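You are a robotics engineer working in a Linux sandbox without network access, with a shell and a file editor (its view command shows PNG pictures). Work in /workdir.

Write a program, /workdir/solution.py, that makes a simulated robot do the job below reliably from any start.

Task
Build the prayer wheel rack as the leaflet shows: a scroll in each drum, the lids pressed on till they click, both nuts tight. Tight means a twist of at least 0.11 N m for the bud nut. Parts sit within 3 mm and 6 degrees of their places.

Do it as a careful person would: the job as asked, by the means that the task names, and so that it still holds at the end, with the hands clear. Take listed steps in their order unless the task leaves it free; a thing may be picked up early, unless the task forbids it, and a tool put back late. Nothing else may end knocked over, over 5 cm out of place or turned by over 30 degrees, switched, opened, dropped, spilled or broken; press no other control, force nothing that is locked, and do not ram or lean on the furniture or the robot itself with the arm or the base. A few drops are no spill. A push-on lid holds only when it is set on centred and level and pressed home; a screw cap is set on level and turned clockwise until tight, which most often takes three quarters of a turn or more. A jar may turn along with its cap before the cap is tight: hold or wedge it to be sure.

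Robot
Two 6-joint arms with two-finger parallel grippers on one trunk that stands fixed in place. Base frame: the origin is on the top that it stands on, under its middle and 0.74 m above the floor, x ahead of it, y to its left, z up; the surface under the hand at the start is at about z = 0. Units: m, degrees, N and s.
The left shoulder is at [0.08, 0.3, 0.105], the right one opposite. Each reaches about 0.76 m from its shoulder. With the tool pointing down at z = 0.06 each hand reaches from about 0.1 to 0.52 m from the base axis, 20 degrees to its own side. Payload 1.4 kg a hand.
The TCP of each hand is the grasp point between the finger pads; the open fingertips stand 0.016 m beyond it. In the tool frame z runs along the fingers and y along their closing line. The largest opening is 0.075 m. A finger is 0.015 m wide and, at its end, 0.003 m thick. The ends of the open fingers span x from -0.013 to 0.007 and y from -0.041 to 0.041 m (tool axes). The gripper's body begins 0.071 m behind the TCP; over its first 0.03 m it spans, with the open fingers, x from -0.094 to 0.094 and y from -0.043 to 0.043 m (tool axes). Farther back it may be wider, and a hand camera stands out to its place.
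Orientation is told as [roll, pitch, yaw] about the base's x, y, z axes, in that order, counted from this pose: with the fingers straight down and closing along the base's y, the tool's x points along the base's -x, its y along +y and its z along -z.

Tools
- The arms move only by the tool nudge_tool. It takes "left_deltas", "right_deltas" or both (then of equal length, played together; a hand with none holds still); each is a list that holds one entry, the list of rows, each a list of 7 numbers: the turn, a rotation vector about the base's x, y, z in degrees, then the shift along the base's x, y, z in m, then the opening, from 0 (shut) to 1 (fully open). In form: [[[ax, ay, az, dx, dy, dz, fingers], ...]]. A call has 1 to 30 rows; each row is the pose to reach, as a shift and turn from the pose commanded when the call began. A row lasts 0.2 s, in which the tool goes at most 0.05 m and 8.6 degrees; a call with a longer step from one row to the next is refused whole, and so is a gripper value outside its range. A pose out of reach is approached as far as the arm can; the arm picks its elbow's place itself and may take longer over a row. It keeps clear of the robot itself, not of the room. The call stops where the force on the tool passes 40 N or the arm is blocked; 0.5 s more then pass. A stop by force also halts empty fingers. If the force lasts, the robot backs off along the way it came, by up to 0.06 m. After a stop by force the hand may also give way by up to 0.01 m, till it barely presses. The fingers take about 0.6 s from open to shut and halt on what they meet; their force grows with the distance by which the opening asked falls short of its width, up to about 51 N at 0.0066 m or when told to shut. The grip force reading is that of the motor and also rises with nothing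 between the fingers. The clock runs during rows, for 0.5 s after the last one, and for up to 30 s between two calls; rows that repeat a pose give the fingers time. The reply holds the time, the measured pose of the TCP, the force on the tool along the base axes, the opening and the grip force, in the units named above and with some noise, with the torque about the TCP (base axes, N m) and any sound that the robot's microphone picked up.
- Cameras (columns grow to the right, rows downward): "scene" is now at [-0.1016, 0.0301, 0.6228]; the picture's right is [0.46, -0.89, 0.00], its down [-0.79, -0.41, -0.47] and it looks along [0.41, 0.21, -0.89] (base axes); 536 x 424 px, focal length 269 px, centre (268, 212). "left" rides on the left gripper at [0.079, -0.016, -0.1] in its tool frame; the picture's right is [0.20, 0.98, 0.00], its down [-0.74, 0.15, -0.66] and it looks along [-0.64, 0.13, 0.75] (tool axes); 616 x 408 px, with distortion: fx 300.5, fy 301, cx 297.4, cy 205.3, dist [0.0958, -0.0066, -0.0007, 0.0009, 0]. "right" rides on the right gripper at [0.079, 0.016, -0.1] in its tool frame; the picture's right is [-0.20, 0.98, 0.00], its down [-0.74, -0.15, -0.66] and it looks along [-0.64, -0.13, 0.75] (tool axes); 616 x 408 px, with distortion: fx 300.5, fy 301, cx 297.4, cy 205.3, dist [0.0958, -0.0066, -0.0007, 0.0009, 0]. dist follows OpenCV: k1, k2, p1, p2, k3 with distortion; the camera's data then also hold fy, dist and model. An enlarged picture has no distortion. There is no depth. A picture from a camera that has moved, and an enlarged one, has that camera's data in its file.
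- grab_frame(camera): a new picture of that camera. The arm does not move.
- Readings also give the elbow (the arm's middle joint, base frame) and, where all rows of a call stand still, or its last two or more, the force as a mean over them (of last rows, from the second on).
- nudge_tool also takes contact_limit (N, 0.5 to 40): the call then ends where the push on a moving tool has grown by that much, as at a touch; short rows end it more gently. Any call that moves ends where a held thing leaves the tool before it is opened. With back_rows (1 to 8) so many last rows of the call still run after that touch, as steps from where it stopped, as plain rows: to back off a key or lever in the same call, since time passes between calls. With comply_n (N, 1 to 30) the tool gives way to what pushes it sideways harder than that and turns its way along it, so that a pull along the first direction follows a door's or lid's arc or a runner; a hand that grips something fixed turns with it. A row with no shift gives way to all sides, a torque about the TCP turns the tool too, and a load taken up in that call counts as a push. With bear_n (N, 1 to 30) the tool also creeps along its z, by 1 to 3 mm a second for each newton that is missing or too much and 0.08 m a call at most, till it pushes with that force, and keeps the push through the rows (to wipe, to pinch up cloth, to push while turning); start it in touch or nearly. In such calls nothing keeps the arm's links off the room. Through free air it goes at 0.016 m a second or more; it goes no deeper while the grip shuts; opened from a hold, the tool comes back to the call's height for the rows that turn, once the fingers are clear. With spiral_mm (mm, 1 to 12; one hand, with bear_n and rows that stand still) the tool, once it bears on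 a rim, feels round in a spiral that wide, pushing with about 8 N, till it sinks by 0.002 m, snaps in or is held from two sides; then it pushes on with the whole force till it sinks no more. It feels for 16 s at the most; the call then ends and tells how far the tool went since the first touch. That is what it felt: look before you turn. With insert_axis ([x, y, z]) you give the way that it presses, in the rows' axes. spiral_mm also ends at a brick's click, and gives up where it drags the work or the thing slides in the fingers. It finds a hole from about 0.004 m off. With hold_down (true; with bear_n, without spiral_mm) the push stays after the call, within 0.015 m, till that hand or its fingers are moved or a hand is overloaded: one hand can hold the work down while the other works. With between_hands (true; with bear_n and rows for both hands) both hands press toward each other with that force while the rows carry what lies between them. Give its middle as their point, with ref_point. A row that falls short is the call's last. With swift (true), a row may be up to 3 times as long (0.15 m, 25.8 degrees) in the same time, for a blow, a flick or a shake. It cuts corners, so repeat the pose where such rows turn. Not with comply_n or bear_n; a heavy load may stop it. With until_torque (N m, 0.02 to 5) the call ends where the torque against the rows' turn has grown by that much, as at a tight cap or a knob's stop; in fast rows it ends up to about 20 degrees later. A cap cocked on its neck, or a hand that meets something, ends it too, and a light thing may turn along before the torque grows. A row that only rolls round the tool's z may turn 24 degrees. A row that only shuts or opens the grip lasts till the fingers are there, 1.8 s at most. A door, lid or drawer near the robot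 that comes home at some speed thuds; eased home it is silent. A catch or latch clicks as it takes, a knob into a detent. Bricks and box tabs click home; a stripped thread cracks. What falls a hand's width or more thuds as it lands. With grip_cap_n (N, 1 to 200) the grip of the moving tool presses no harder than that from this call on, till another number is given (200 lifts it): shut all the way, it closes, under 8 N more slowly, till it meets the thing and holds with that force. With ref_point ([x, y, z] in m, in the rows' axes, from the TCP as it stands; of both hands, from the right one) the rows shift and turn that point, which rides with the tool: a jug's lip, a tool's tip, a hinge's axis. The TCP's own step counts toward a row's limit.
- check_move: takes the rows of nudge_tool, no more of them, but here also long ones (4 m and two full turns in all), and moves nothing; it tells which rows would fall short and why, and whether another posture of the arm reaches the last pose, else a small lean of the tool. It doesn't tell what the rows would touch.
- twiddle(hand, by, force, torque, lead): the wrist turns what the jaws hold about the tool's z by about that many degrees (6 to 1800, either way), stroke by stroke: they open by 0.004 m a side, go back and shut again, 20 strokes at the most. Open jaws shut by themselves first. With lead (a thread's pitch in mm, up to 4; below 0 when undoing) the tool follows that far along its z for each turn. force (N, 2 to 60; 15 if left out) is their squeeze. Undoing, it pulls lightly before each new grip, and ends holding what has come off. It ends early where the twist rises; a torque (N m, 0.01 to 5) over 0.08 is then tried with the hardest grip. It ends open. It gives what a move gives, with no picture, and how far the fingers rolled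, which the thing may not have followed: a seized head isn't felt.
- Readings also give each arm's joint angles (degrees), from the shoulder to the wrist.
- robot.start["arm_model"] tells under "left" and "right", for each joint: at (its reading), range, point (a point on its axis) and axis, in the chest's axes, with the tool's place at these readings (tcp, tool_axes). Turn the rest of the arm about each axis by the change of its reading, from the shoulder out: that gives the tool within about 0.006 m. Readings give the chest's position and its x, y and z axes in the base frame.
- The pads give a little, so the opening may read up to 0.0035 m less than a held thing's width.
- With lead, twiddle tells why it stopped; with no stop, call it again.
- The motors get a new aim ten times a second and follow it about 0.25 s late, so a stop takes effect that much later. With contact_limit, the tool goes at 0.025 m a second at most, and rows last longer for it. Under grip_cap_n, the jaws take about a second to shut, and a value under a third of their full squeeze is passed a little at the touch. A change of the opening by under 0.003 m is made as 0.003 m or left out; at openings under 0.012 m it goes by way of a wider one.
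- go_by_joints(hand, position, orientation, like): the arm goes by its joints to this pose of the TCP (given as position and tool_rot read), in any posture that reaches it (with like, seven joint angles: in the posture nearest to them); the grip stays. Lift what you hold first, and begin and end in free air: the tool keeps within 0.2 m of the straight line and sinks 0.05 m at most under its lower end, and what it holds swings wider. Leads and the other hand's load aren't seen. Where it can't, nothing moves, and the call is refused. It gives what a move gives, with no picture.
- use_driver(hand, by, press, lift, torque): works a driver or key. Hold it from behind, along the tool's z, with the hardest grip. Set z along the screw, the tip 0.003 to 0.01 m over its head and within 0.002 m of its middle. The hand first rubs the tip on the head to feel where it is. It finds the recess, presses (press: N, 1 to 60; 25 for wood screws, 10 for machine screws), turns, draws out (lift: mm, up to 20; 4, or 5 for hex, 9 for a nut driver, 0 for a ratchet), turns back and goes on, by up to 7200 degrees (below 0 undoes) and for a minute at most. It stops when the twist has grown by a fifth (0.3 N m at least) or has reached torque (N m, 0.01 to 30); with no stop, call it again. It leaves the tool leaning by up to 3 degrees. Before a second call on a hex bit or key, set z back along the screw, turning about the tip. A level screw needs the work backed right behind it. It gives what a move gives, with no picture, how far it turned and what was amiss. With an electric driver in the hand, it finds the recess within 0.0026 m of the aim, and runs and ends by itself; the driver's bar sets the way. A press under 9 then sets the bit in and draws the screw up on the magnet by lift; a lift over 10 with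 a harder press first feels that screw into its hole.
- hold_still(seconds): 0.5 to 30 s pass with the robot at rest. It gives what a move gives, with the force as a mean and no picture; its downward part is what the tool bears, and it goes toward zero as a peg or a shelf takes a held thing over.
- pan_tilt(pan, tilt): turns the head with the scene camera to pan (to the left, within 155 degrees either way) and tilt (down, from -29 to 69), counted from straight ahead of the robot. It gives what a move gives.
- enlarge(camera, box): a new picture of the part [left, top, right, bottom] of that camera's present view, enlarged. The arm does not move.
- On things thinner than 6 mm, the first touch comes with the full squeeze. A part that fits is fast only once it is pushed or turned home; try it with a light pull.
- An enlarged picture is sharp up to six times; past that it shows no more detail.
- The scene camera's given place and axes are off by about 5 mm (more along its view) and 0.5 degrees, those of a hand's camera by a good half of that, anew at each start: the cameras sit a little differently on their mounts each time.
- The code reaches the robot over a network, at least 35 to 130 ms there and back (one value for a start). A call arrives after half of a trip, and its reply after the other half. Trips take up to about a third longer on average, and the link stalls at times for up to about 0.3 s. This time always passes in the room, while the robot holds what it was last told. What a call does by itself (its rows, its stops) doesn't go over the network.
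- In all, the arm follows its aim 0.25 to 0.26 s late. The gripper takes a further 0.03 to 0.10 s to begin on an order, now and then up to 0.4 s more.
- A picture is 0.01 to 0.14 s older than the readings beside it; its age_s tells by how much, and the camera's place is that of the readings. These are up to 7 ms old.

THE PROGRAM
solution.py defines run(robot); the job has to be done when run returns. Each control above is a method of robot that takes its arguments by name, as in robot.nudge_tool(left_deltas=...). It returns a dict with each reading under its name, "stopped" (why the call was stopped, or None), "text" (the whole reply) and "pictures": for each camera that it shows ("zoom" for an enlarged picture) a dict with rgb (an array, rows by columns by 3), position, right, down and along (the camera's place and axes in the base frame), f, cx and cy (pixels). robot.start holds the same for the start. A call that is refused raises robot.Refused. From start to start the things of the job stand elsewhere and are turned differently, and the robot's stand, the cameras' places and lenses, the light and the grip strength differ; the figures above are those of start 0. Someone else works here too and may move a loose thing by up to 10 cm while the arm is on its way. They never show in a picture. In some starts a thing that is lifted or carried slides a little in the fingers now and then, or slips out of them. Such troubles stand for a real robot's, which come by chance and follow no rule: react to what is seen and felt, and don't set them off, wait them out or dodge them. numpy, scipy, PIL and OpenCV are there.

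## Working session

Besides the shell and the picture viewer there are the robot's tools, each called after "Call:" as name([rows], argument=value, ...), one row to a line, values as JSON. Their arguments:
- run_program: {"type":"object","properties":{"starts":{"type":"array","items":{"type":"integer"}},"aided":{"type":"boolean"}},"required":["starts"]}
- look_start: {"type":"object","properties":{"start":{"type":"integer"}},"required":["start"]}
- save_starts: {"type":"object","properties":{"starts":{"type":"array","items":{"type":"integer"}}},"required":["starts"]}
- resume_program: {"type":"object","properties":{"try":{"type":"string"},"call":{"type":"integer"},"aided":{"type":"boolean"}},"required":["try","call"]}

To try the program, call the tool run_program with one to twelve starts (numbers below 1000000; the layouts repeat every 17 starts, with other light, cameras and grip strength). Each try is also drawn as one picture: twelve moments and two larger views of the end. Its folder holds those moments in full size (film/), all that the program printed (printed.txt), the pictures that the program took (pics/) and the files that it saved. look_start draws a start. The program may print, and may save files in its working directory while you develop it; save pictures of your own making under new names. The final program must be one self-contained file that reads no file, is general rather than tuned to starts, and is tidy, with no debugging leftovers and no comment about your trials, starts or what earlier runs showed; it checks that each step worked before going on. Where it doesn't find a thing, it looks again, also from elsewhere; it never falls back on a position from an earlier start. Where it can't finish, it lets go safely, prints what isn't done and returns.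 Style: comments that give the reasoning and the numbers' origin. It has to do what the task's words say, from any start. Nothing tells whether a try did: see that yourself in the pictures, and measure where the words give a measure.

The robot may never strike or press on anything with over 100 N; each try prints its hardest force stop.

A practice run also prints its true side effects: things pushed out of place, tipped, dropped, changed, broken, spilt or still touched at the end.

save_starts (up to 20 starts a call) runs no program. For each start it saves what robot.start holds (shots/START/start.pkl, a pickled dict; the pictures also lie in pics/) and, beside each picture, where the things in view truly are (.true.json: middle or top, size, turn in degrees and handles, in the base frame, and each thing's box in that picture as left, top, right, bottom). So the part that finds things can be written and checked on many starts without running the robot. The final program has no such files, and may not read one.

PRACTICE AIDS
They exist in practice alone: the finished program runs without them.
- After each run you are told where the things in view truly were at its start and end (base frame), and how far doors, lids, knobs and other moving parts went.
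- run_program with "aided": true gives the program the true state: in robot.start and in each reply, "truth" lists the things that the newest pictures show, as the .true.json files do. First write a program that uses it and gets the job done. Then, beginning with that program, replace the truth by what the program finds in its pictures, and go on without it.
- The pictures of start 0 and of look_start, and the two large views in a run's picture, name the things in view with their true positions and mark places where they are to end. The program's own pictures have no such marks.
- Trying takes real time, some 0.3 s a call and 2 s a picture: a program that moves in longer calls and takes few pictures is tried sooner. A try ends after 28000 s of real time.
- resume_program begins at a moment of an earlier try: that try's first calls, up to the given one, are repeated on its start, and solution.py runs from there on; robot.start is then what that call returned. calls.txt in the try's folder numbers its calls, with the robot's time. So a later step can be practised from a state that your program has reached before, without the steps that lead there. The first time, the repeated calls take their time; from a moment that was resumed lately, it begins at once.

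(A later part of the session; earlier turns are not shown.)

```bash
cd /workdir; grep -E " X |took|TEXT" runs/021_start1/log.txt | sed 's/  */ /g; s/\[ /[/g; s/^ //' | cut -d' ' -f2- | cut -c1-150 | grep -v "back" | head -130
```

```text
823.5 X stroke yaw -71.1 twist 0.082 [0.08 0.04 0.06] [-3.3 0. -0.9] 0.0251 (-71.0, [0.123, 0.15]) (-90.0, [0.276, 0.069]) real 829
828.8 look took 1.2481093406677246
828.8 X height 0.12437468113897926
835.7 X stroke yaw -71.3 twist 0.116 [0.05 0.02 0.1 ] [-2.4 -0.1 -0.2] 0.0257 (170.0, [0.123, 0.15]) (-90.0, [0.276, 0.069]) real 873
841.0 look took 1.1067907810211182
841.0 X height 0.12413828216744441
848.5 X stroke yaw -71.2 twist 0.080 [0.09 0.01 0.06] [-3.2 -0.3 -0.1] 0.0251 (50.0, [0.123, 0.15]) (-90.0, [0.276, 0.069]) real 923
853.8 look took 1.1590008735656738
853.8 X height 0.12356884678521915
860.6 X stroke yaw -71.2 twist 0.100 [0.11 0.08 0.08] [-3.2 0.6 0.7] 0.0251 (-70.0, [0.122, 0.15]) (-90.0, [0.276, 0.069]) real 969
865.9 look took 1.0803472995758057
865.9 X height 0.12360643714413636
872.7 X stroke yaw -71.2 twist 0.100 [0.08 0.07 0.08] [-3.1 -1.1 -0.3] 0.0257 (170.0, [0.122, 0.149]) (-90.0, [0.276, 0.069]) real 1011
878.2 look took 1.0662198066711426
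878.2 X height 0.12296026048443634
885.8 X stroke yaw -71.3 twist 0.157 [0.06 -0.02 0.14] [-2.6 0.4 0. ] 0.0251 (50.0, [0.122, 0.149]) (-90.0, [0.276, 0.069]) real 1058
891.1 look took 1.3338029384613037
891.1 X height 0.12278509867794678
897.9 X stroke yaw -70.8 twist 0.190 [0.04 0.02 0.17] [-3.5 0.2 0.9] 0.0254 (-69.0, [0.122, 0.149]) (-90.0, [0.276, 0.069]) real 1101
903.2 look took 1.1479182243347168
903.2 X height 0.12248462674169489
910.0 X stroke yaw -71.0 twist 0.126 [0.04 0.03 0.11] [-3.7 -0.4 0.4] 0.0254 (-71.0, [0.122, 0.149]) (-90.0, [0.276, 0.069]) real 1145
916.9 X free yaw -11.8 twist 0.129 [0.02 -0.04 0.12] [-3.9 0.6 -3.4] 0.0373 (-71.0, [0.122, 0.149]) (-90.0, [0.276, 0.069]) real 1154
919.6 X grip 8 yaw -13.2 twist 0.124 [0.01 0.05 0.12] [0.4 -1.9 5.2] 0.0251 (-71.0, [0.122, 0.149]) (-90.0, [0.276, 0.069]) real 1165
920.8 X grip 8 yaw -16.3 twist 0.117 [0. -0.07 0.11] [-1. -0.8 2.8] 0.0254 (-71.0, [0.122, 0.149]) (-90.0, [0.276, 0.069]) real 1173
921.9 X grip 8 yaw -19.2 twist 0.133 [-0.03 -0.1 0.13] [-0.4 -0.7 2.9] 0.0254 (-71.0, [0.122, 0.149]) (-90.0, [0.276, 0.069]) real 1178
922.9 X grip 8 yaw -22.1 twist 0.153 [0. -0.11 0.14] [-3.4 -0.1 0.2] 0.0251 (-71.0, [0.122, 0.149]) (-90.0, [0.276, 0.069]) real 1184
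924.1 X grip 8 yaw -25.5 twist 0.127 [0.02 -0.04 0.11] [-3.9 0. 0.3] 0.0251 (-71.0, [0.122, 0.149]) (-90.0, [0.276, 0.069]) real 1191
925.2 X grip 8 yaw -28.4 twist 0.165 [0. -0.05 0.15] [-3.7 -0.4 -0.5] 0.0254 (-71.0, [0.122, 0.149]) (-90.0, [0.276, 0.069]) real 1198
926.2 X grip 8 yaw -31.0 twist 0.222 [-0.07 -0.03 0.21] [-3. -0.2 -0.9] 0.0254 (-71.0, [0.122, 0.149]) (-90.0, [0.276, 0.069]) real 1205
927.3 X grip 8 yaw -34.0 twist 0.189 [0. 0.01 0.18] [-2.4 -0.2 -1.2] 0.0257 (-71.0, [0.122, 0.149]) (-90.0, [0.276, 0.069]) real 1211
928.3 X grip 8 yaw -37.4 twist 0.180 [0. -0.02 0.17] [-3.1 -0.1 0.1] 0.0257 (-71.0, [0.122, 0.149]) (-90.0, [0.276, 0.069]) real 1218
929.3 X grip 8 yaw -40.4 twist 0.203 [-0.02 -0.07 0.19] [-4.2 -0.5 -0.1] 0.0259 (-71.0, [0.122, 0.149]) (-90.0, [0.276, 0.069]) real 1225
930.4 X grip 8 yaw -43.3 twist 0.232 [-0.01 -0.03 0.22] [-3. -0.8 0.3] 0.0259 (-71.0, [0.122, 0.149]) (-90.0, [0.276, 0.069]) real 1232
931.4 X grip 8 yaw -46.4 twist 0.152 [-0.01 -0.04 0.14] [-2.8 0. 0.1] 0.0257 (-71.0, [0.122, 0.149]) (-90.0, [0.276, 0.069]) real 1240
932.5 X grip 8 yaw -49.2 twist 0.157 [-0.01 -0.02 0.14] [-3.4 -0.1 0. ] 0.0254 (-71.0, [0.122, 0.149]) (-90.0, [0.276, 0.069]) real 1247
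933.5 X grip 8 yaw -52.4 twist 0.109 [0.04 -0.01 0.09] [-3.6 -0.9 0.1] 0.0254 (-71.0, [0.122, 0.149]) (-90.0, [0.276, 0.069]) real 1254
942.3 X free yaw -11.7 twist 0.119 [-0.01 -0.07 0.11] [-2.7 -0.1 -4.3] 0.0373 (-71.0, [0.122, 0.149]) (-90.0, [0.276, 0.069]) real 1262
945.0 X grip 14 yaw -13.1 twist 0.223 [0.06 0.12 0.23] [3. -2.1 4.7] 0.0248 (-71.0, [0.122, 0.149]) (-90.0, [0.276, 0.069]) real 1279
946.0 X grip 14 yaw -15.7 twist 0.294 [-0.03 -0.02 0.29] [-0.4 -1.1 2.9] 0.0248 (-73.0, [0.121, 0.149]) (-90.0, [0.276, 0.069]) real 1286
947.0 X grip 14 yaw -18.4 twist 0.300 [-0.01 -0.05 0.29] [-2.1 -0.3 4. ] 0.0251 (-74.0, [0.121, 0.149]) (-90.0, [0.276, 0.069]) real 1293
948.1 X grip 14 yaw -21.9 twist 0.311 [0. -0.05 0.29] [-4.3 -0.5 -0.1] 0.0251 (-74.0, [0.121, 0.149]) (-90.0, [0.276, 0.069]) real 1300
949.1 X grip 14 yaw -24.9 twist 0.282 [0.01 -0.08 0.27] [-2.8 0.1 0.8] 0.0248 (-74.0, [0.121, 0.149]) (-90.0, [0.276, 0.069]) real 1307
950.1 X grip 14 yaw -27.9 twist 0.246 [-0.02 -0.02 0.23] [-3.5 0.3 -0.2] 0.0248 (-74.0, [0.121, 0.149]) (-90.0, [0.276, 0.069]) real 1314
951.2 X grip 14 yaw -30.6 twist 0.250 [-0.02 0.01 0.24] [-2.5 -0.2 0.1] 0.0251 (-74.0, [0.121, 0.149]) (-90.0, [0.276, 0.069]) real 1321
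952.2 X grip 14 yaw -33.9 twist 0.299 [0.03 -0.01 0.29] [-2.5 -0.5 -0.7] 0.0251 (-74.0, [0.121, 0.149]) (-90.0, [0.276, 0.069]) real 1329
953.3 X grip 14 yaw -36.8 twist 0.266 [0.01 -0.05 0.26] [-1. -1.8 2.8] 0.0254 (-74.0, [0.121, 0.149]) (-90.0, [0.276, 0.069]) real 1336
954.3 X grip 14 yaw -39.7 twist 0.252 [-0.04 -0.02 0.24] [-3.5 -0.5 0.3] 0.0254 (-74.0, [0.121, 0.149]) (-90.0, [0.276, 0.069]) real 1343
955.4 X grip 14 yaw -43.2 twist 0.195 [0. -0.02 0.18] [-3.6 0.4 0.3] 0.0254 (-74.0, [0.121, 0.149]) (-90.0, [0.276, 0.069]) real 1350
956.4 X grip 14 yaw -46.1 twist 0.246 [-0.02 -0.07 0.23] [-3.8 -0.7 0.9] 0.0254 (-74.0, [0.121, 0.149]) (-90.0, [0.276, 0.069]) real 1357
957.5 X grip 14 yaw -49.2 twist 0.148 [0.03 -0.05 0.14] [-1.9 -0.2 0.2] 0.0254 (-75.0, [0.121, 0.149]) (-90.0, [0.276, 0.069]) real 1364
958.5 X grip 14 yaw -52.6 twist 0.162 [0.02 -0.05 0.15] [-2.5 0. 0.1] 0.0254 (-75.0, [0.121, 0.149]) (-90.0, [0.276, 0.069]) real 1370
967.2 X free yaw -12.2 twist 0.080 [-0.03 -0.08 0.07] [-4. 0.2 -3. ] 0.0373 (-75.0, [0.121, 0.149]) (-90.0, [0.276, 0.069]) real 1379
970.2 X grip 22 yaw -13.4 twist 0.166 [0.1 0.09 0.17] [2.4 -1.8 4.3] 0.0248 (-75.0, [0.121, 0.149]) (-90.0, [0.276, 0.069]) real 1397
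971.3 X grip 22 yaw -16.1 twist 0.275 [0.02 -0.09 0.26] [-2.9 -0.7 0.5] 0.0248 (-75.0, [0.121, 0.149]) (-90.0, [0.276, 0.069]) real 1405
972.3 X grip 22 yaw -18.6 twist 0.318 [-0.04 0.09 0.31] [-1.7 -0.5 4.7] 0.0248 (-75.0, [0.121, 0.149]) (-90.0, [0.276, 0.069]) real 1412
973.4 X grip 22 yaw -21.1 twist 0.377 [-0.01 0.07 0.37] [-0.9 -1.2 4.5] 0.0248 (-77.0, [0.121, 0.148]) (-90.0, [0.276, 0.069]) real 1418
974.4 X grip 22 yaw -24.3 twist 0.404 [-0.01 -0.11 0.39] [-3.3 0.2 -0.4] 0.0251 (-78.0, [0.121, 0.148]) (-90.0, [0.276, 0.069]) real 1426
975.4 X grip 22 yaw -27.4 twist 0.391 [0.02 -0.07 0.38] [-2.8 -0.2 -0.9] 0.0248 (-78.0, [0.121, 0.148]) (-90.0, [0.276, 0.069]) real 1433
976.5 X grip 22 yaw -31.1 twist 0.273 [0.05 -0.01 0.26] [-3.3 -0.1 -0.2] 0.0248 (-78.0, [0.121, 0.148]) (-90.0, [0.276, 0.069]) real 1441
977.5 X grip 22 yaw -33.8 twist 0.332 [0. 0.01 0.32] [-3.3 -1.8 -0.7] 0.0248 (-78.0, [0.121, 0.148]) (-90.0, [0.276, 0.069]) real 1449
978.6 X grip 22 yaw -36.7 twist 0.359 [-0.02 -0.01 0.35] [-3.1 -0.7 0.7] 0.0251 (-78.0, [0.121, 0.148]) (-90.0, [0.276, 0.069]) real 1457
979.6 X grip 22 yaw -39.8 twist 0.339 [-0.01 -0.09 0.33] [-3.4 -1.3 -0.1] 0.0251 (-78.0, [0.121, 0.148]) (-90.0, [0.276, 0.069]) real 1465
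980.6 X grip 22 yaw -42.7 twist 0.299 [-0.01 -0.01 0.29] [-2.9 -1. 0.3] 0.0254 (-78.0, [0.121, 0.148]) (-90.0, [0.276, 0.069]) real 1473
981.7 X grip 22 yaw -46.1 twist 0.242 [-0.05 0.03 0.23] [-3.3 -0.2 0.8] 0.0254 (-78.0, [0.121, 0.148]) (-90.0, [0.276, 0.069]) real 1481
982.8 X grip 22 yaw -49.0 twist 0.223 [0. -0.02 0.21] [-3.1 -0.4 -0.2] 0.0254 (-78.0, [0.121, 0.148]) (-90.0, [0.276, 0.069]) real 1489
983.8 X grip 22 yaw -52.4 twist 0.186 [-0.01 -0.01 0.17] [-3.7 -0.4 0.1] 0.0254 (-78.0, [0.121, 0.148]) (-90.0, [0.276, 0.069]) real 1496
992.5 X free yaw -12.1 twist 0.092 [0.02 -0.1 0.08] [-3.3 0.4 -2.6] 0.0373 (-78.0, [0.121, 0.148]) (-90.0, [0.276, 0.069]) real 1506
994.8 X grip 35 yaw -13.1 twist 0.208 [-0.02 -0.03 0.2 ] [-1.5 -0.4 4.7] 0.0248 (-78.0, [0.121, 0.148]) (-90.0, [0.276, 0.069]) real 1520
995.8 X grip 35 yaw -15.8 twist 0.218 [-0.02 -0.05 0.21] [-1.2 -0.7 3.5] 0.0246 (-78.0, [0.121, 0.148]) (-90.0, [0.276, 0.069]) real 1527
996.9 X grip 35 yaw -18.5 twist 0.324 [0.03 -0.05 0.31] [-3.4 0.5 0. ] 0.0246 (-78.0, [0.121, 0.148]) (-90.0, [0.276, 0.069]) real 1535
997.9 X grip 35 yaw -21.1 twist 0.386 [0.03 -0.08 0.38] [-1.3 -0.3 5.1] 0.0246 (-78.0, [0.121, 0.148]) (-90.0, [0.276, 0.069]) real 1544
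999.0 X grip 35 yaw -24.3 twist 0.367 [0. -0.04 0.35] [-3.8 0. 0.4] 0.0246 (-79.0, [0.121, 0.148]) (-90.0, [0.276, 0.069]) real 1551
1000.0 X grip 35 yaw -27.4 twist 0.300 [0.04 -0.08 0.28] [-4. -0.9 -0.4] 0.0246 (-79.0, [0.121, 0.148]) (-90.0, [0.276, 0.069]) real 1558
1001.0 X grip 35 yaw -30.4 twist 0.365 [0. 0.02 0.35] [-2.8 -0.9 0. ] 0.0248 (-79.0, [0.121, 0.149]) (-90.0, [0.276, 0.069]) real 1566
1002.1 X grip 35 yaw -33.1 twist 0.344 [-0.06 0.04 0.33] [-2.9 -0.1 0. ] 0.0246 (-79.0, [0.121, 0.148]) (-90.0, [0.276, 0.069]) real 1574
1003.1 X grip 35 yaw -36.0 twist 0.462 [-0.01 0.04 0.45] [-2.6 0. 0.6] 0.0246 (-79.0, [0.121, 0.148]) (-90.0, [0.276, 0.069]) real 1581
1004.1 X grip 35 yaw -38.9 twist 0.446 [0. 0.01 0.43] [-4.1 -0.3 0.8] 0.0248 (-79.0, [0.121, 0.148]) (-90.0, [0.276, 0.069]) real 1588
1005.2 X grip 35 yaw -42.0 twist 0.431 [-0.07 0. 0.42] [-3.3 -0.5 0.6] 0.0251 (-79.0, [0.121, 0.148]) (-90.0, [0.276, 0.069]) real 1595
1006.2 X grip 35 yaw -45.2 twist 0.393 [-0.02 0.05 0.38] [-3.2 -0.5 -0.1] 0.0251 (-80.0, [0.121, 0.148]) (-90.0, [0.276, 0.069]) real 1602
1007.3 X grip 35 yaw -48.4 twist 0.334 [0. 0.01 0.32] [-2.9 -0.4 -0.1] 0.0251 (-80.0, [0.121, 0.148]) (-90.0, [0.276, 0.069]) real 1609
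1008.3 X grip 35 yaw -51.6 twist 0.266 [-0.03 0.06 0.25] [-3.1 -0.4 -0.4] 0.0251 (-80.0, [0.121, 0.148]) (-90.0, [0.276, 0.069]) real 1616
1017.0 X free yaw -12.1 twist 0.108 [0. -0.06 0.1 ] [-2.1 -0.3 -4.1] 0.0373 (-80.0, [0.121, 0.148]) (-90.0, [0.276, 0.069]) real 1625
1019.3 X grip 50 yaw -13.2 twist 0.237 [0.08 -0.09 0.23] [-0.8 -1.1 3.8] 0.0248 (-80.0, [0.121, 0.148]) (-90.0, [0.276, 0.069]) real 1640
1020.4 X grip 50 yaw -16.1 twist 0.236 [-0.05 0.02 0.23] [-1.7 0.2 3.5] 0.0246 (-80.0, [0.121, 0.148]) (-90.0, [0.276, 0.069]) real 1649
1021.4 X grip 50 yaw -18.6 twist 0.348 [0.02 -0.08 0.33] [-4.3 0. -0.5] 0.0246 (-80.0, [0.121, 0.148]) (-90.0, [0.276, 0.069]) real 1656
1022.5 X grip 50 yaw -20.9 twist 0.444 [0.03 -0.09 0.43] [-3.6 0.1 -0.1] 0.0246 (-80.0, [0.121, 0.148]) (-90.0, [0.276, 0.069]) real 1663
1023.5 X grip 50 yaw -23.7 twist 0.413 [0.04 -0.12 0.4 ] [-3.6 0.1 -0.3] 0.0246 (-80.0, [0.121, 0.148]) (-90.0, [0.276, 0.069]) real 1670
1024.5 X grip 50 yaw -26.7 twist 0.431 [0.04 -0.02 0.42] [-2.9 0.4 -0.2] 0.0246 (-80.0, [0.121, 0.148]) (-90.0, [0.276, 0.069]) real 1676
1025.8 X grip 50 yaw -30.1 twist 0.374 [0.05 -0.05 0.36] [-3.3 0.1 0.8] 0.0246 (-81.0, [0.121, 0.148]) (-90.0, [0.276, 0.069]) real 1683
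1026.8 X grip 50 yaw -32.6 twist 0.426 [0.02 -0.04 0.41] [-3.4 -0.7 0.5] 0.0246 (-81.0, [0.121, 0.148]) (-90.0, [0.276, 0.069]) real 1689
1027.9 X grip 50 yaw -35.5 twist 0.493 [-0.01 0. 0.48] [-2.5 -1.5 -0.3] 0.0246 (-81.0, [0.121, 0.148]) (-90.0, [0.276, 0.069]) real 1696
1028.9 X grip 50 yaw -38.7 twist 0.574 [0.03 -0.03 0.56] [-3.7 -0.5 -0.3] 0.0246 (-82.0, [0.121, 0.148]) (-90.0, [0.276, 0.069]) real 1703
1030.0 X grip 50 yaw -41.1 twist 0.569 [-0.05 0.03 0.56] [-1.7 -1.6 2.4] 0.0246 (-83.0, [0.121, 0.148]) (-90.0, [0.276, 0.069]) real 1711
1031.0 X grip 50 yaw -44.2 twist 0.564 [-0.01 0.07 0.55] [-3.2 -1.3 0.5] 0.0246 (-84.0, [0.121, 0.148]) (-90.0, [0.276, 0.069]) real 1718
1032.0 X grip 50 yaw -47.1 twist 0.597 [-0.01 -0.01 0.58] [-3.7 -1.8 -0.5] 0.0248 (-84.0, [0.121, 0.148]) (-90.0, [0.276, 0.069]) real 1725
1033.1 X grip 50 yaw -50.2 twist 0.546 [-0.01 0.01 0.53] [-3. -1.2 0.9] 0.0251 (-85.0, [0.121, 0.148]) (-90.0, [0.276, 0.069]) real 1732
```

```bash
cd /workdir; ls; wc -l src/*.py dev/*.py; cat src/a_geometry.py src/c_models.py
```

```text
bak
build.py
dev
fake
lg
mont.py
pics
res
runs
sg
shots
solution.py
src
start0
   137 src/a_geometry.py
   320 src/b_vision.py
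   122 src/c_models.py
   282 src/d_arm.py
   302 src/e_world.py
   240 src/f_plan.py
   246 src/g_skills.py
   144 src/h_job.py
    24 dev/collect.py
    26 dev/dims.py
     7 dev/ed.py
    93 dev/fake.py
    63 dev/hooks.py
    63 dev/kin.py
    47 dev/lib.py
    13 dev/t1.py
    12 dev/t10.py
    24 dev/t11.py
    38 dev/t12.py
    12 dev/t13.py
    38 dev/t14.py
    11 dev/t15.py
    40 dev/t16.py
    14 dev/t17.py
    11 dev/t18.py
    13 dev/t19.py
    20 dev/t2.py
    34 dev/t20.py
    16 dev/t21.py
    19 dev/t22.py
    14 dev/t23.py
    10 dev/t24.py
     8 dev/t25.py
     6 dev/t26.py
    27 dev/t27.py
    29 dev/t3.py
    26 dev/t30.py
    17 dev/t31.py
     7 dev/t32.py
    10 dev/t33.py
    12 dev/t34.py
     8 dev/t35.py
    24 dev/t36.py
    15 dev/t37.py
    39 dev/t4.py
    43 dev/t5.py
     7 dev/t6.py
    26 dev/t7.py
    32 dev/t8.py
    15 dev/t9.py
   170 dev/vis.py
     5 dev/x_drum.py
    25 dev/x_fric.py
    31 dev/x_nut.py
     4 dev/x_res.py
    31 dev/x_tmp.py
  3072 total
import copy
import itertools

import cv2
import numpy as np
from scipy.spatial.transform import Rotation

inv, norm = np.linalg.inv, np.linalg.norm
MM = 1e-3
UP = np.array([0, 0, 1.0])


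# ---------------------------------------------------------------------------------------------
# Rigid motions. A pose is a 4 x 4 matrix; a small step is (rotation vector in rad, shift in m).
# ---------------------------------------------------------------------------------------------

def unit(v):
    return v / np.maximum(norm(v, axis=-1, keepdims=True), 1e-12)


def ramp(x, lo, hi):
    return np.clip((x - lo) / (hi - lo), 0, 1)


def shift(x=0.0, y=0.0, z=0.0):
    T = np.eye(4)
    T[:3, 3] = x, y, z
    return T


def turn(axis, degrees):
    """Rotation about axis 0, 1 or 2; an array of angles gives an array of poses."""
    a = np.radians(degrees)
    i, j = (axis + 1) % 3, (axis + 2) % 3
    T = np.zeros(np.shape(a) + (4, 4))
    T[..., axis, axis] = T[..., 3, 3] = 1
    T[..., i, i] = T[..., j, j] = np.cos(a)
    T[..., j, i] = np.sin(a)
    T[..., i, j] = -np.sin(a)
    return T


def step(d):
    T = shift(*d[3:])
    T[:3, :3] = Rotation.from_rotvec(d[:3]).as_matrix()
    return T


def gap(A, B):
    """The step, in A's axes, that leads from pose A to pose B."""
    T = inv(A) @ B
    return np.r_[Rotation.from_matrix(T[:3, :3]).as_rotvec(), T[:3, 3]]


def apply(T, P):
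    return np.asarray(P, float) @ np.swapaxes(T[..., :3, :3], -1, -2) + (
        T[:3, 3] if T.ndim == 2 else T[..., None, :3, 3])


def miss(T, goal, point):
    """The turn, and the shift of a point that rides with T, that lead to the goal; in the base's axes."""
    return np.r_[Rotation.from_matrix(goal[:3, :3] @ T[:3, :3].T).as_rotvec(), apply(goal, point) - apply(T, point)]


def spread(degrees, mm):
    """Covariance of a step, from standard deviations (one number or one per axis)."""
    return np.diag(np.r_[np.radians(degrees) * np.ones(3), np.multiply(mm, MM) * np.ones(3)] ** 2)


def heading(v):
    return np.degrees(np.arctan2(v[..., 1], v[..., 0]))


# ---------------------------------------------------------------------------------------------
# Arm kinematics. The lengths are those of robot.start["arm_model"]. Joints, in degrees: base,
# shoulder, elbow, wrist pitch, wrist yaw, roll, with the same signs for both arms.
# ---------------------------------------------------------------------------------------------

SIDE = {"left": 1, "right": -1}
SHOULDER, UPPER_ARM, FOREARM, ELBOW_BEND, WRIST = 0.02, 0.264, 0.25224, 13.76, 0.074
ROLL_TO_TCP = shift(0.044, 0, 0.1662)
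DOWN = turn(1, 180)  # the tool at orientation [0, 0, 0]
LIMITS = np.array([[-148, -88, 14, -88, -88, -118], [148, 118, 175, 88, 88, 118]])


def base_of(hand):
    return np.array([0.06, 0.3 * SIDE[hand], 0.105])


def links(hand, q):
    """Poses of shoulder, elbow, wrist pitch, wrist yaw and TCP; q may be an array of postures."""
    q = np.asarray(q, float).T
    shoulder = shift(*base_of(hand)) @ turn(2, q[0]) @ shift(x=SHOULDER) @ turn(1, q[1])
    elbow = shoulder @ shift(z=UPPER_ARM) @ turn(1, q[2] - ELBOW_BEND)
    pitch = elbow @ shift(z=FOREARM) @ turn(1, q[3] + ELBOW_BEND - 180)
    yaw = pitch @ shift(z=-WRIST) @ turn(0, q[4])
    return shoulder, elbow, pitch, yaw, yaw @ turn(2, q[5]) @ DOWN @ ROLL_TO_TCP


def forward(hand, q):
    return links(hand, q)[-1]


def jacobian(hand, q):
    """The TCP's turn and shift (base axes) per radian of each joint; q may be an array of postures."""
    shoulder, elbow, pitch, yaw, tool = links(hand, q)
    joints = ((shift(*base_of(hand)) + 0 * tool, 2), (shoulder, 1), (elbow, 1), (pitch, 1), (yaw, 0), (yaw, 2))
    return np.stack([np.concatenate([T[..., :3, k], np.cross(T[..., :3, k], (tool - T)[..., :3, 3])], -1)
                     for T, k in joints], -1)


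def inverse(hand, T):
    """The posture (elbow up) for a TCP pose or an array of them; NaN where out of reach."""
    T = T @ inv(ROLL_TO_TCP) @ DOWN
    c = T[..., :3, 3] - base_of(hand)
    base = heading(c)
    M = turn(2, -base) @ T
    pitch = np.arctan2(M[..., 0, 2], M[..., 2, 2])
    r = np.hypot(c[..., 0], c[..., 1]) + WRIST * np.sin(pitch) - SHOULDER
    z = c[..., 2] + WRIST * np.cos(pitch)
    cosine = (r * r + z * z - UPPER_ARM ** 2 - FOREARM ** 2) / (2 * UPPER_ARM * FOREARM)
    bend = np.arccos(np.where(np.abs(cosine) <= 1, cosine, np.nan))
    lift = np.arctan2(r, z) - np.arctan2(FOREARM * np.sin(bend), UPPER_ARM + FOREARM * np.cos(bend))
    lift, elbow = np.degrees(lift), np.degrees(bend) + ELBOW_BEND
    return np.stack([base, lift, elbow, np.degrees(pitch) + 180 - lift - elbow,
                     np.degrees(np.arcsin(np.clip(-M[..., 1, 2], -1, 1))),
                     np.degrees(np.arctan2(M[..., 1, 0], M[..., 1, 1]))], -1)


def room_in_joints(q):
    """Degrees left to the nearest joint limit; below 0 for a posture that can't be taken."""
    return np.nan_to_num(np.minimum(q - LIMITS[0], LIMITS[1] - q).min(-1), nan=-99)


def pointing(yaw, tilt):
    """Tool orientation with a level closing line, the fingers tilted from plumb toward yaw."""
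    return turn(2, yaw) @ turn(1, -np.asarray(tilt)) @ DOWN


# ---------------------------------------------------------------------------------------------
# The things of the job and the robot's body, in mm. The sizes were measured by fitting these very
# shapes to close pictures. A model's origin is the middle of its underside.
# ---------------------------------------------------------------------------------------------

SPINDLES, STUDS = (-76, 0, 76), (-128, 128)
SPINDLE_TOP, STUD_TOP = 118, 131
NUT_ENTERS = 3.8  # how far a nut goes over its stud before the thread has to be turned

SHAPES = {
    "stand": [Box((0, 0, 13.85), (290, 83.8, 24.3), bevel=2)]
    + [Box((x, 0, 66.25), (22.3, 22.3, 80.5), bevel=2) for x in STUDS]
    + [Turned([(2.7, 106.5), (2.7, 128.8), (1.6, 130.3)], "steel", x) for x in STUDS]
    + [Turned([(2.55, 26), (2.55, 114.8), (0.8, 117.7)], "steel", x, pitch=3) for x in SPINDLES],
    "bush": [Turned([(10, 0), (10, 9)], "gold", pitch=1.2), Ring(4, 9)],
    "drum": [Turned([(26.85, 40.5), (26.85, 45.9), (25.75, 48.4)], "copper", bore=23.5),
             Turned([(25.35, 0), (26.85, 2.2), (26.85, 8)], "copper", bore=23.5),
             Turned([(25.75, 8), (25.75, 40.5)], "copper", bore=23.5), Ring(23.55, 48.4)],
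    "scroll": [Turned([(18.3, 0), (19.35, 1), (19.35, 36.1), (18, 37.4)], "gold"), Ring(3.45, 35.5)],
    "lid": [Turned([(26.95, 5.5), (26.95, 8.9), (9, 13.4)], "gold"), Turned([(22.1, 0), (23.3, 5.5)], "gold"),
            Turned([(9, 9), (9, 25), (7.65, 26)], "plain", pitch=1.5), Ring(3, 26)],
    "rail": [Box((0, 0, 7.5), (290.3, 30.2, 15))] + [Ring(3.3, 15, x) for x in SPINDLES]
    + [Ring(3.7, 15, x) for x in STUDS],
    "nut": [Turned([(10.4, 0), (12.95, 3.2), (12.9, 11.8), (5.4, 21.8), (0.65, 27.3)], "gold", pitch=1.5)],
}


class Kind:
    """How one kind of part is held and where it goes. Lengths are given in mm, the grip in N."""

    def __init__(self, name, places, seat, height, width, low, pad, grip):
        self.name, self.places, self.grip = name, places, grip
        self.seat, self.height = seat * MM, height * MM  # its underside on the stand; its height
        self.width, self.low = width * MM, low * MM  # width where it is held; fingertips' height
        self.pad = np.array([pad[0], 0, pad[1]]) * MM  # the point of the pads that meets its axis
        self.tip = (STUD_TOP if places == STUDS or name == "rail" else SPINDLE_TOP) * MM


# In the leaflet's order. Drum and scroll are held high, so that they hang plumb and the scroll can
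# be let well into its drum; a lid is held by its knob.
KINDS = {kind.name: kind for kind in (
    Kind("bush", SPINDLES, 26, 9, 20, 2.5, (-1, 11), 20),
    Kind("drum", SPINDLES, 35, 48, 52, 27, (-5, 5), 30),
    Kind("scroll", SPINDLES, 38.2, 37, 38, 24, (-2, 10), 12),
    Kind("lid", SPINDLES, 77, 26, 18, 15.5, (-1, 11), 30),
    Kind("rail", (0,), 106.4, 15, 30, 3, (-2, 10), 45),
    Kind("nut", STUDS, 121.4, 27, 25.5, 3, (-1, 11), 40))}


def assembly(done):
    """The stand's shapes with those of the finished parts, given as (name, place). The rail serves
    as a landmark too; the others only hide things, for the drums' bright bands mislead a fit."""
    shapes = list(SHAPES["stand"])
    for name, place in done:
        if ({"bush": "drum", "scroll": "lid"}.get(name), place) not in done:  # else it is covered
            for shape in map(copy.copy, SHAPES[name]):
                shape.centre = shape.centre + (place * MM, 0, KINDS[name].seat)
                shape.colour = shape.colour if name == "rail" else None
                shapes.append(shape)
    return shapes


OPEN = 0.075
FINGER = [(15.5, -5.4, 5.5, 0, 2.8), (2.5, -17.5, 5.6, 0, 5.0), (-11.6, -30.1, 5.6, 0.85, 7.55),
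          (-40.5, -56.7, 5.5, 2.7, 19.8), (-62, -85, 5.5, 3.5, 29)]


def finger_shapes(width):
    wedges = [Wedge(FINGER[i:i + 2], width, side, "black" if i < 3 else None)
              for side in (-1, 1) for i in range(4)]
    return wedges + [Box((-38, 0, -80), (106, 70 + width / MM, 40), None)]


def chain(start, end, radius, count):
    """Balls (x, y, z, radius) along a line."""
    return np.c_[np.linspace(start, end, count), np.full(count, radius)]


def hand_balls(hand, width):
    """The hand as balls in tool axes. Their radii include a margin that grows away from the tips."""
    balls, table = [], np.array(FINGER)[::-1]
    for z in (15.5, 9, 2.5, -4, -11.6, -19, -26, -33, -40.5, -51, -62):
        back, front, _, thick = (np.interp(z, table[:, 0], table[:, k]) for k in range(1, 5))
        for side in (-1, 1):
            y = side * (width / 2 / MM + thick / 2)
            inset = min(thick / 2, (front - back) / 4)
            balls.append(chain((back + inset, y, z), (front - inset, y, z), thick / 2 + 0.5,
                               2 + int((front - back) / max(thick, 9))))
    balls += [chain((x, -36, -84), (x, 36, -84), 17, 5) for x in (-84, -64, -44, -24, -4)]
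    balls += [chain((-44, 0, -120), (-44, 0, -165), 38, 3), chain((15, 0, -125), (65, 0, -115), 12, 4),
              [(89, -16 * SIDE[hand], -111, 25)]]  # motor, the camera's stalk, the camera
    return np.vstack(balls) * MM


def part_balls(name):
    if name == "rail":
        return np.vstack([chain((-138, y, 7.5), (138, y, 7.5), 8.5, 15) for y in (-7, 7)]) * MM
    kind = KINDS[name]
    r = 0.027 if name == "lid" else kind.width / 2
    return np.array([(r * np.cos(a), r * np.sin(a), z, MM) for a in np.radians(range(0, 360, 45))
                     for z in (0, min(kind.height, r))] + [(0, 0, 0, MM)])


FOOT_PLATES = [Box((60, y, 6), (74, 202, 12)) for y in (-300, 300)]
# The arms' columns, and the head's post, which leans back from its foot at the origin.
FIXED_BALLS = np.vstack([chain((60, y, 25), (70, y, 105), 50, 3) for y in (-300, 300)]
                        + [chain((0, 0, 50), (-120, 0, 440), 27, 14), [(0, 0, 0, 55)]]) * MM


def link_balls(hand, q):
    """Balls for the upper arm (the first six), forearm and wrist; q may be an array of postures."""
    shoulder, elbow, pitch, yaw, tool = links(hand, q)
    pieces = [(shoulder, chain((0, 0, 45), (0, 0, 264), 44, 6)), (elbow, chain((-55, 0, 14), (-40, 0, 75), 48, 2)),
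              (elbow, chain((-32, 0, 120), (0, 0, 252), 38, 4)), (yaw, chain((0, 0, 0), (0, 0, 0), 40, 1))]
    return np.concatenate([carried(T, balls * MM) for T, balls in pieces], -2)


def carried(T, balls):
    points = apply(T, balls[:, :3])
    return np.concatenate([points, np.broadcast_to(balls[:, 3:], points.shape[:-1] + (1,))], -1)
```

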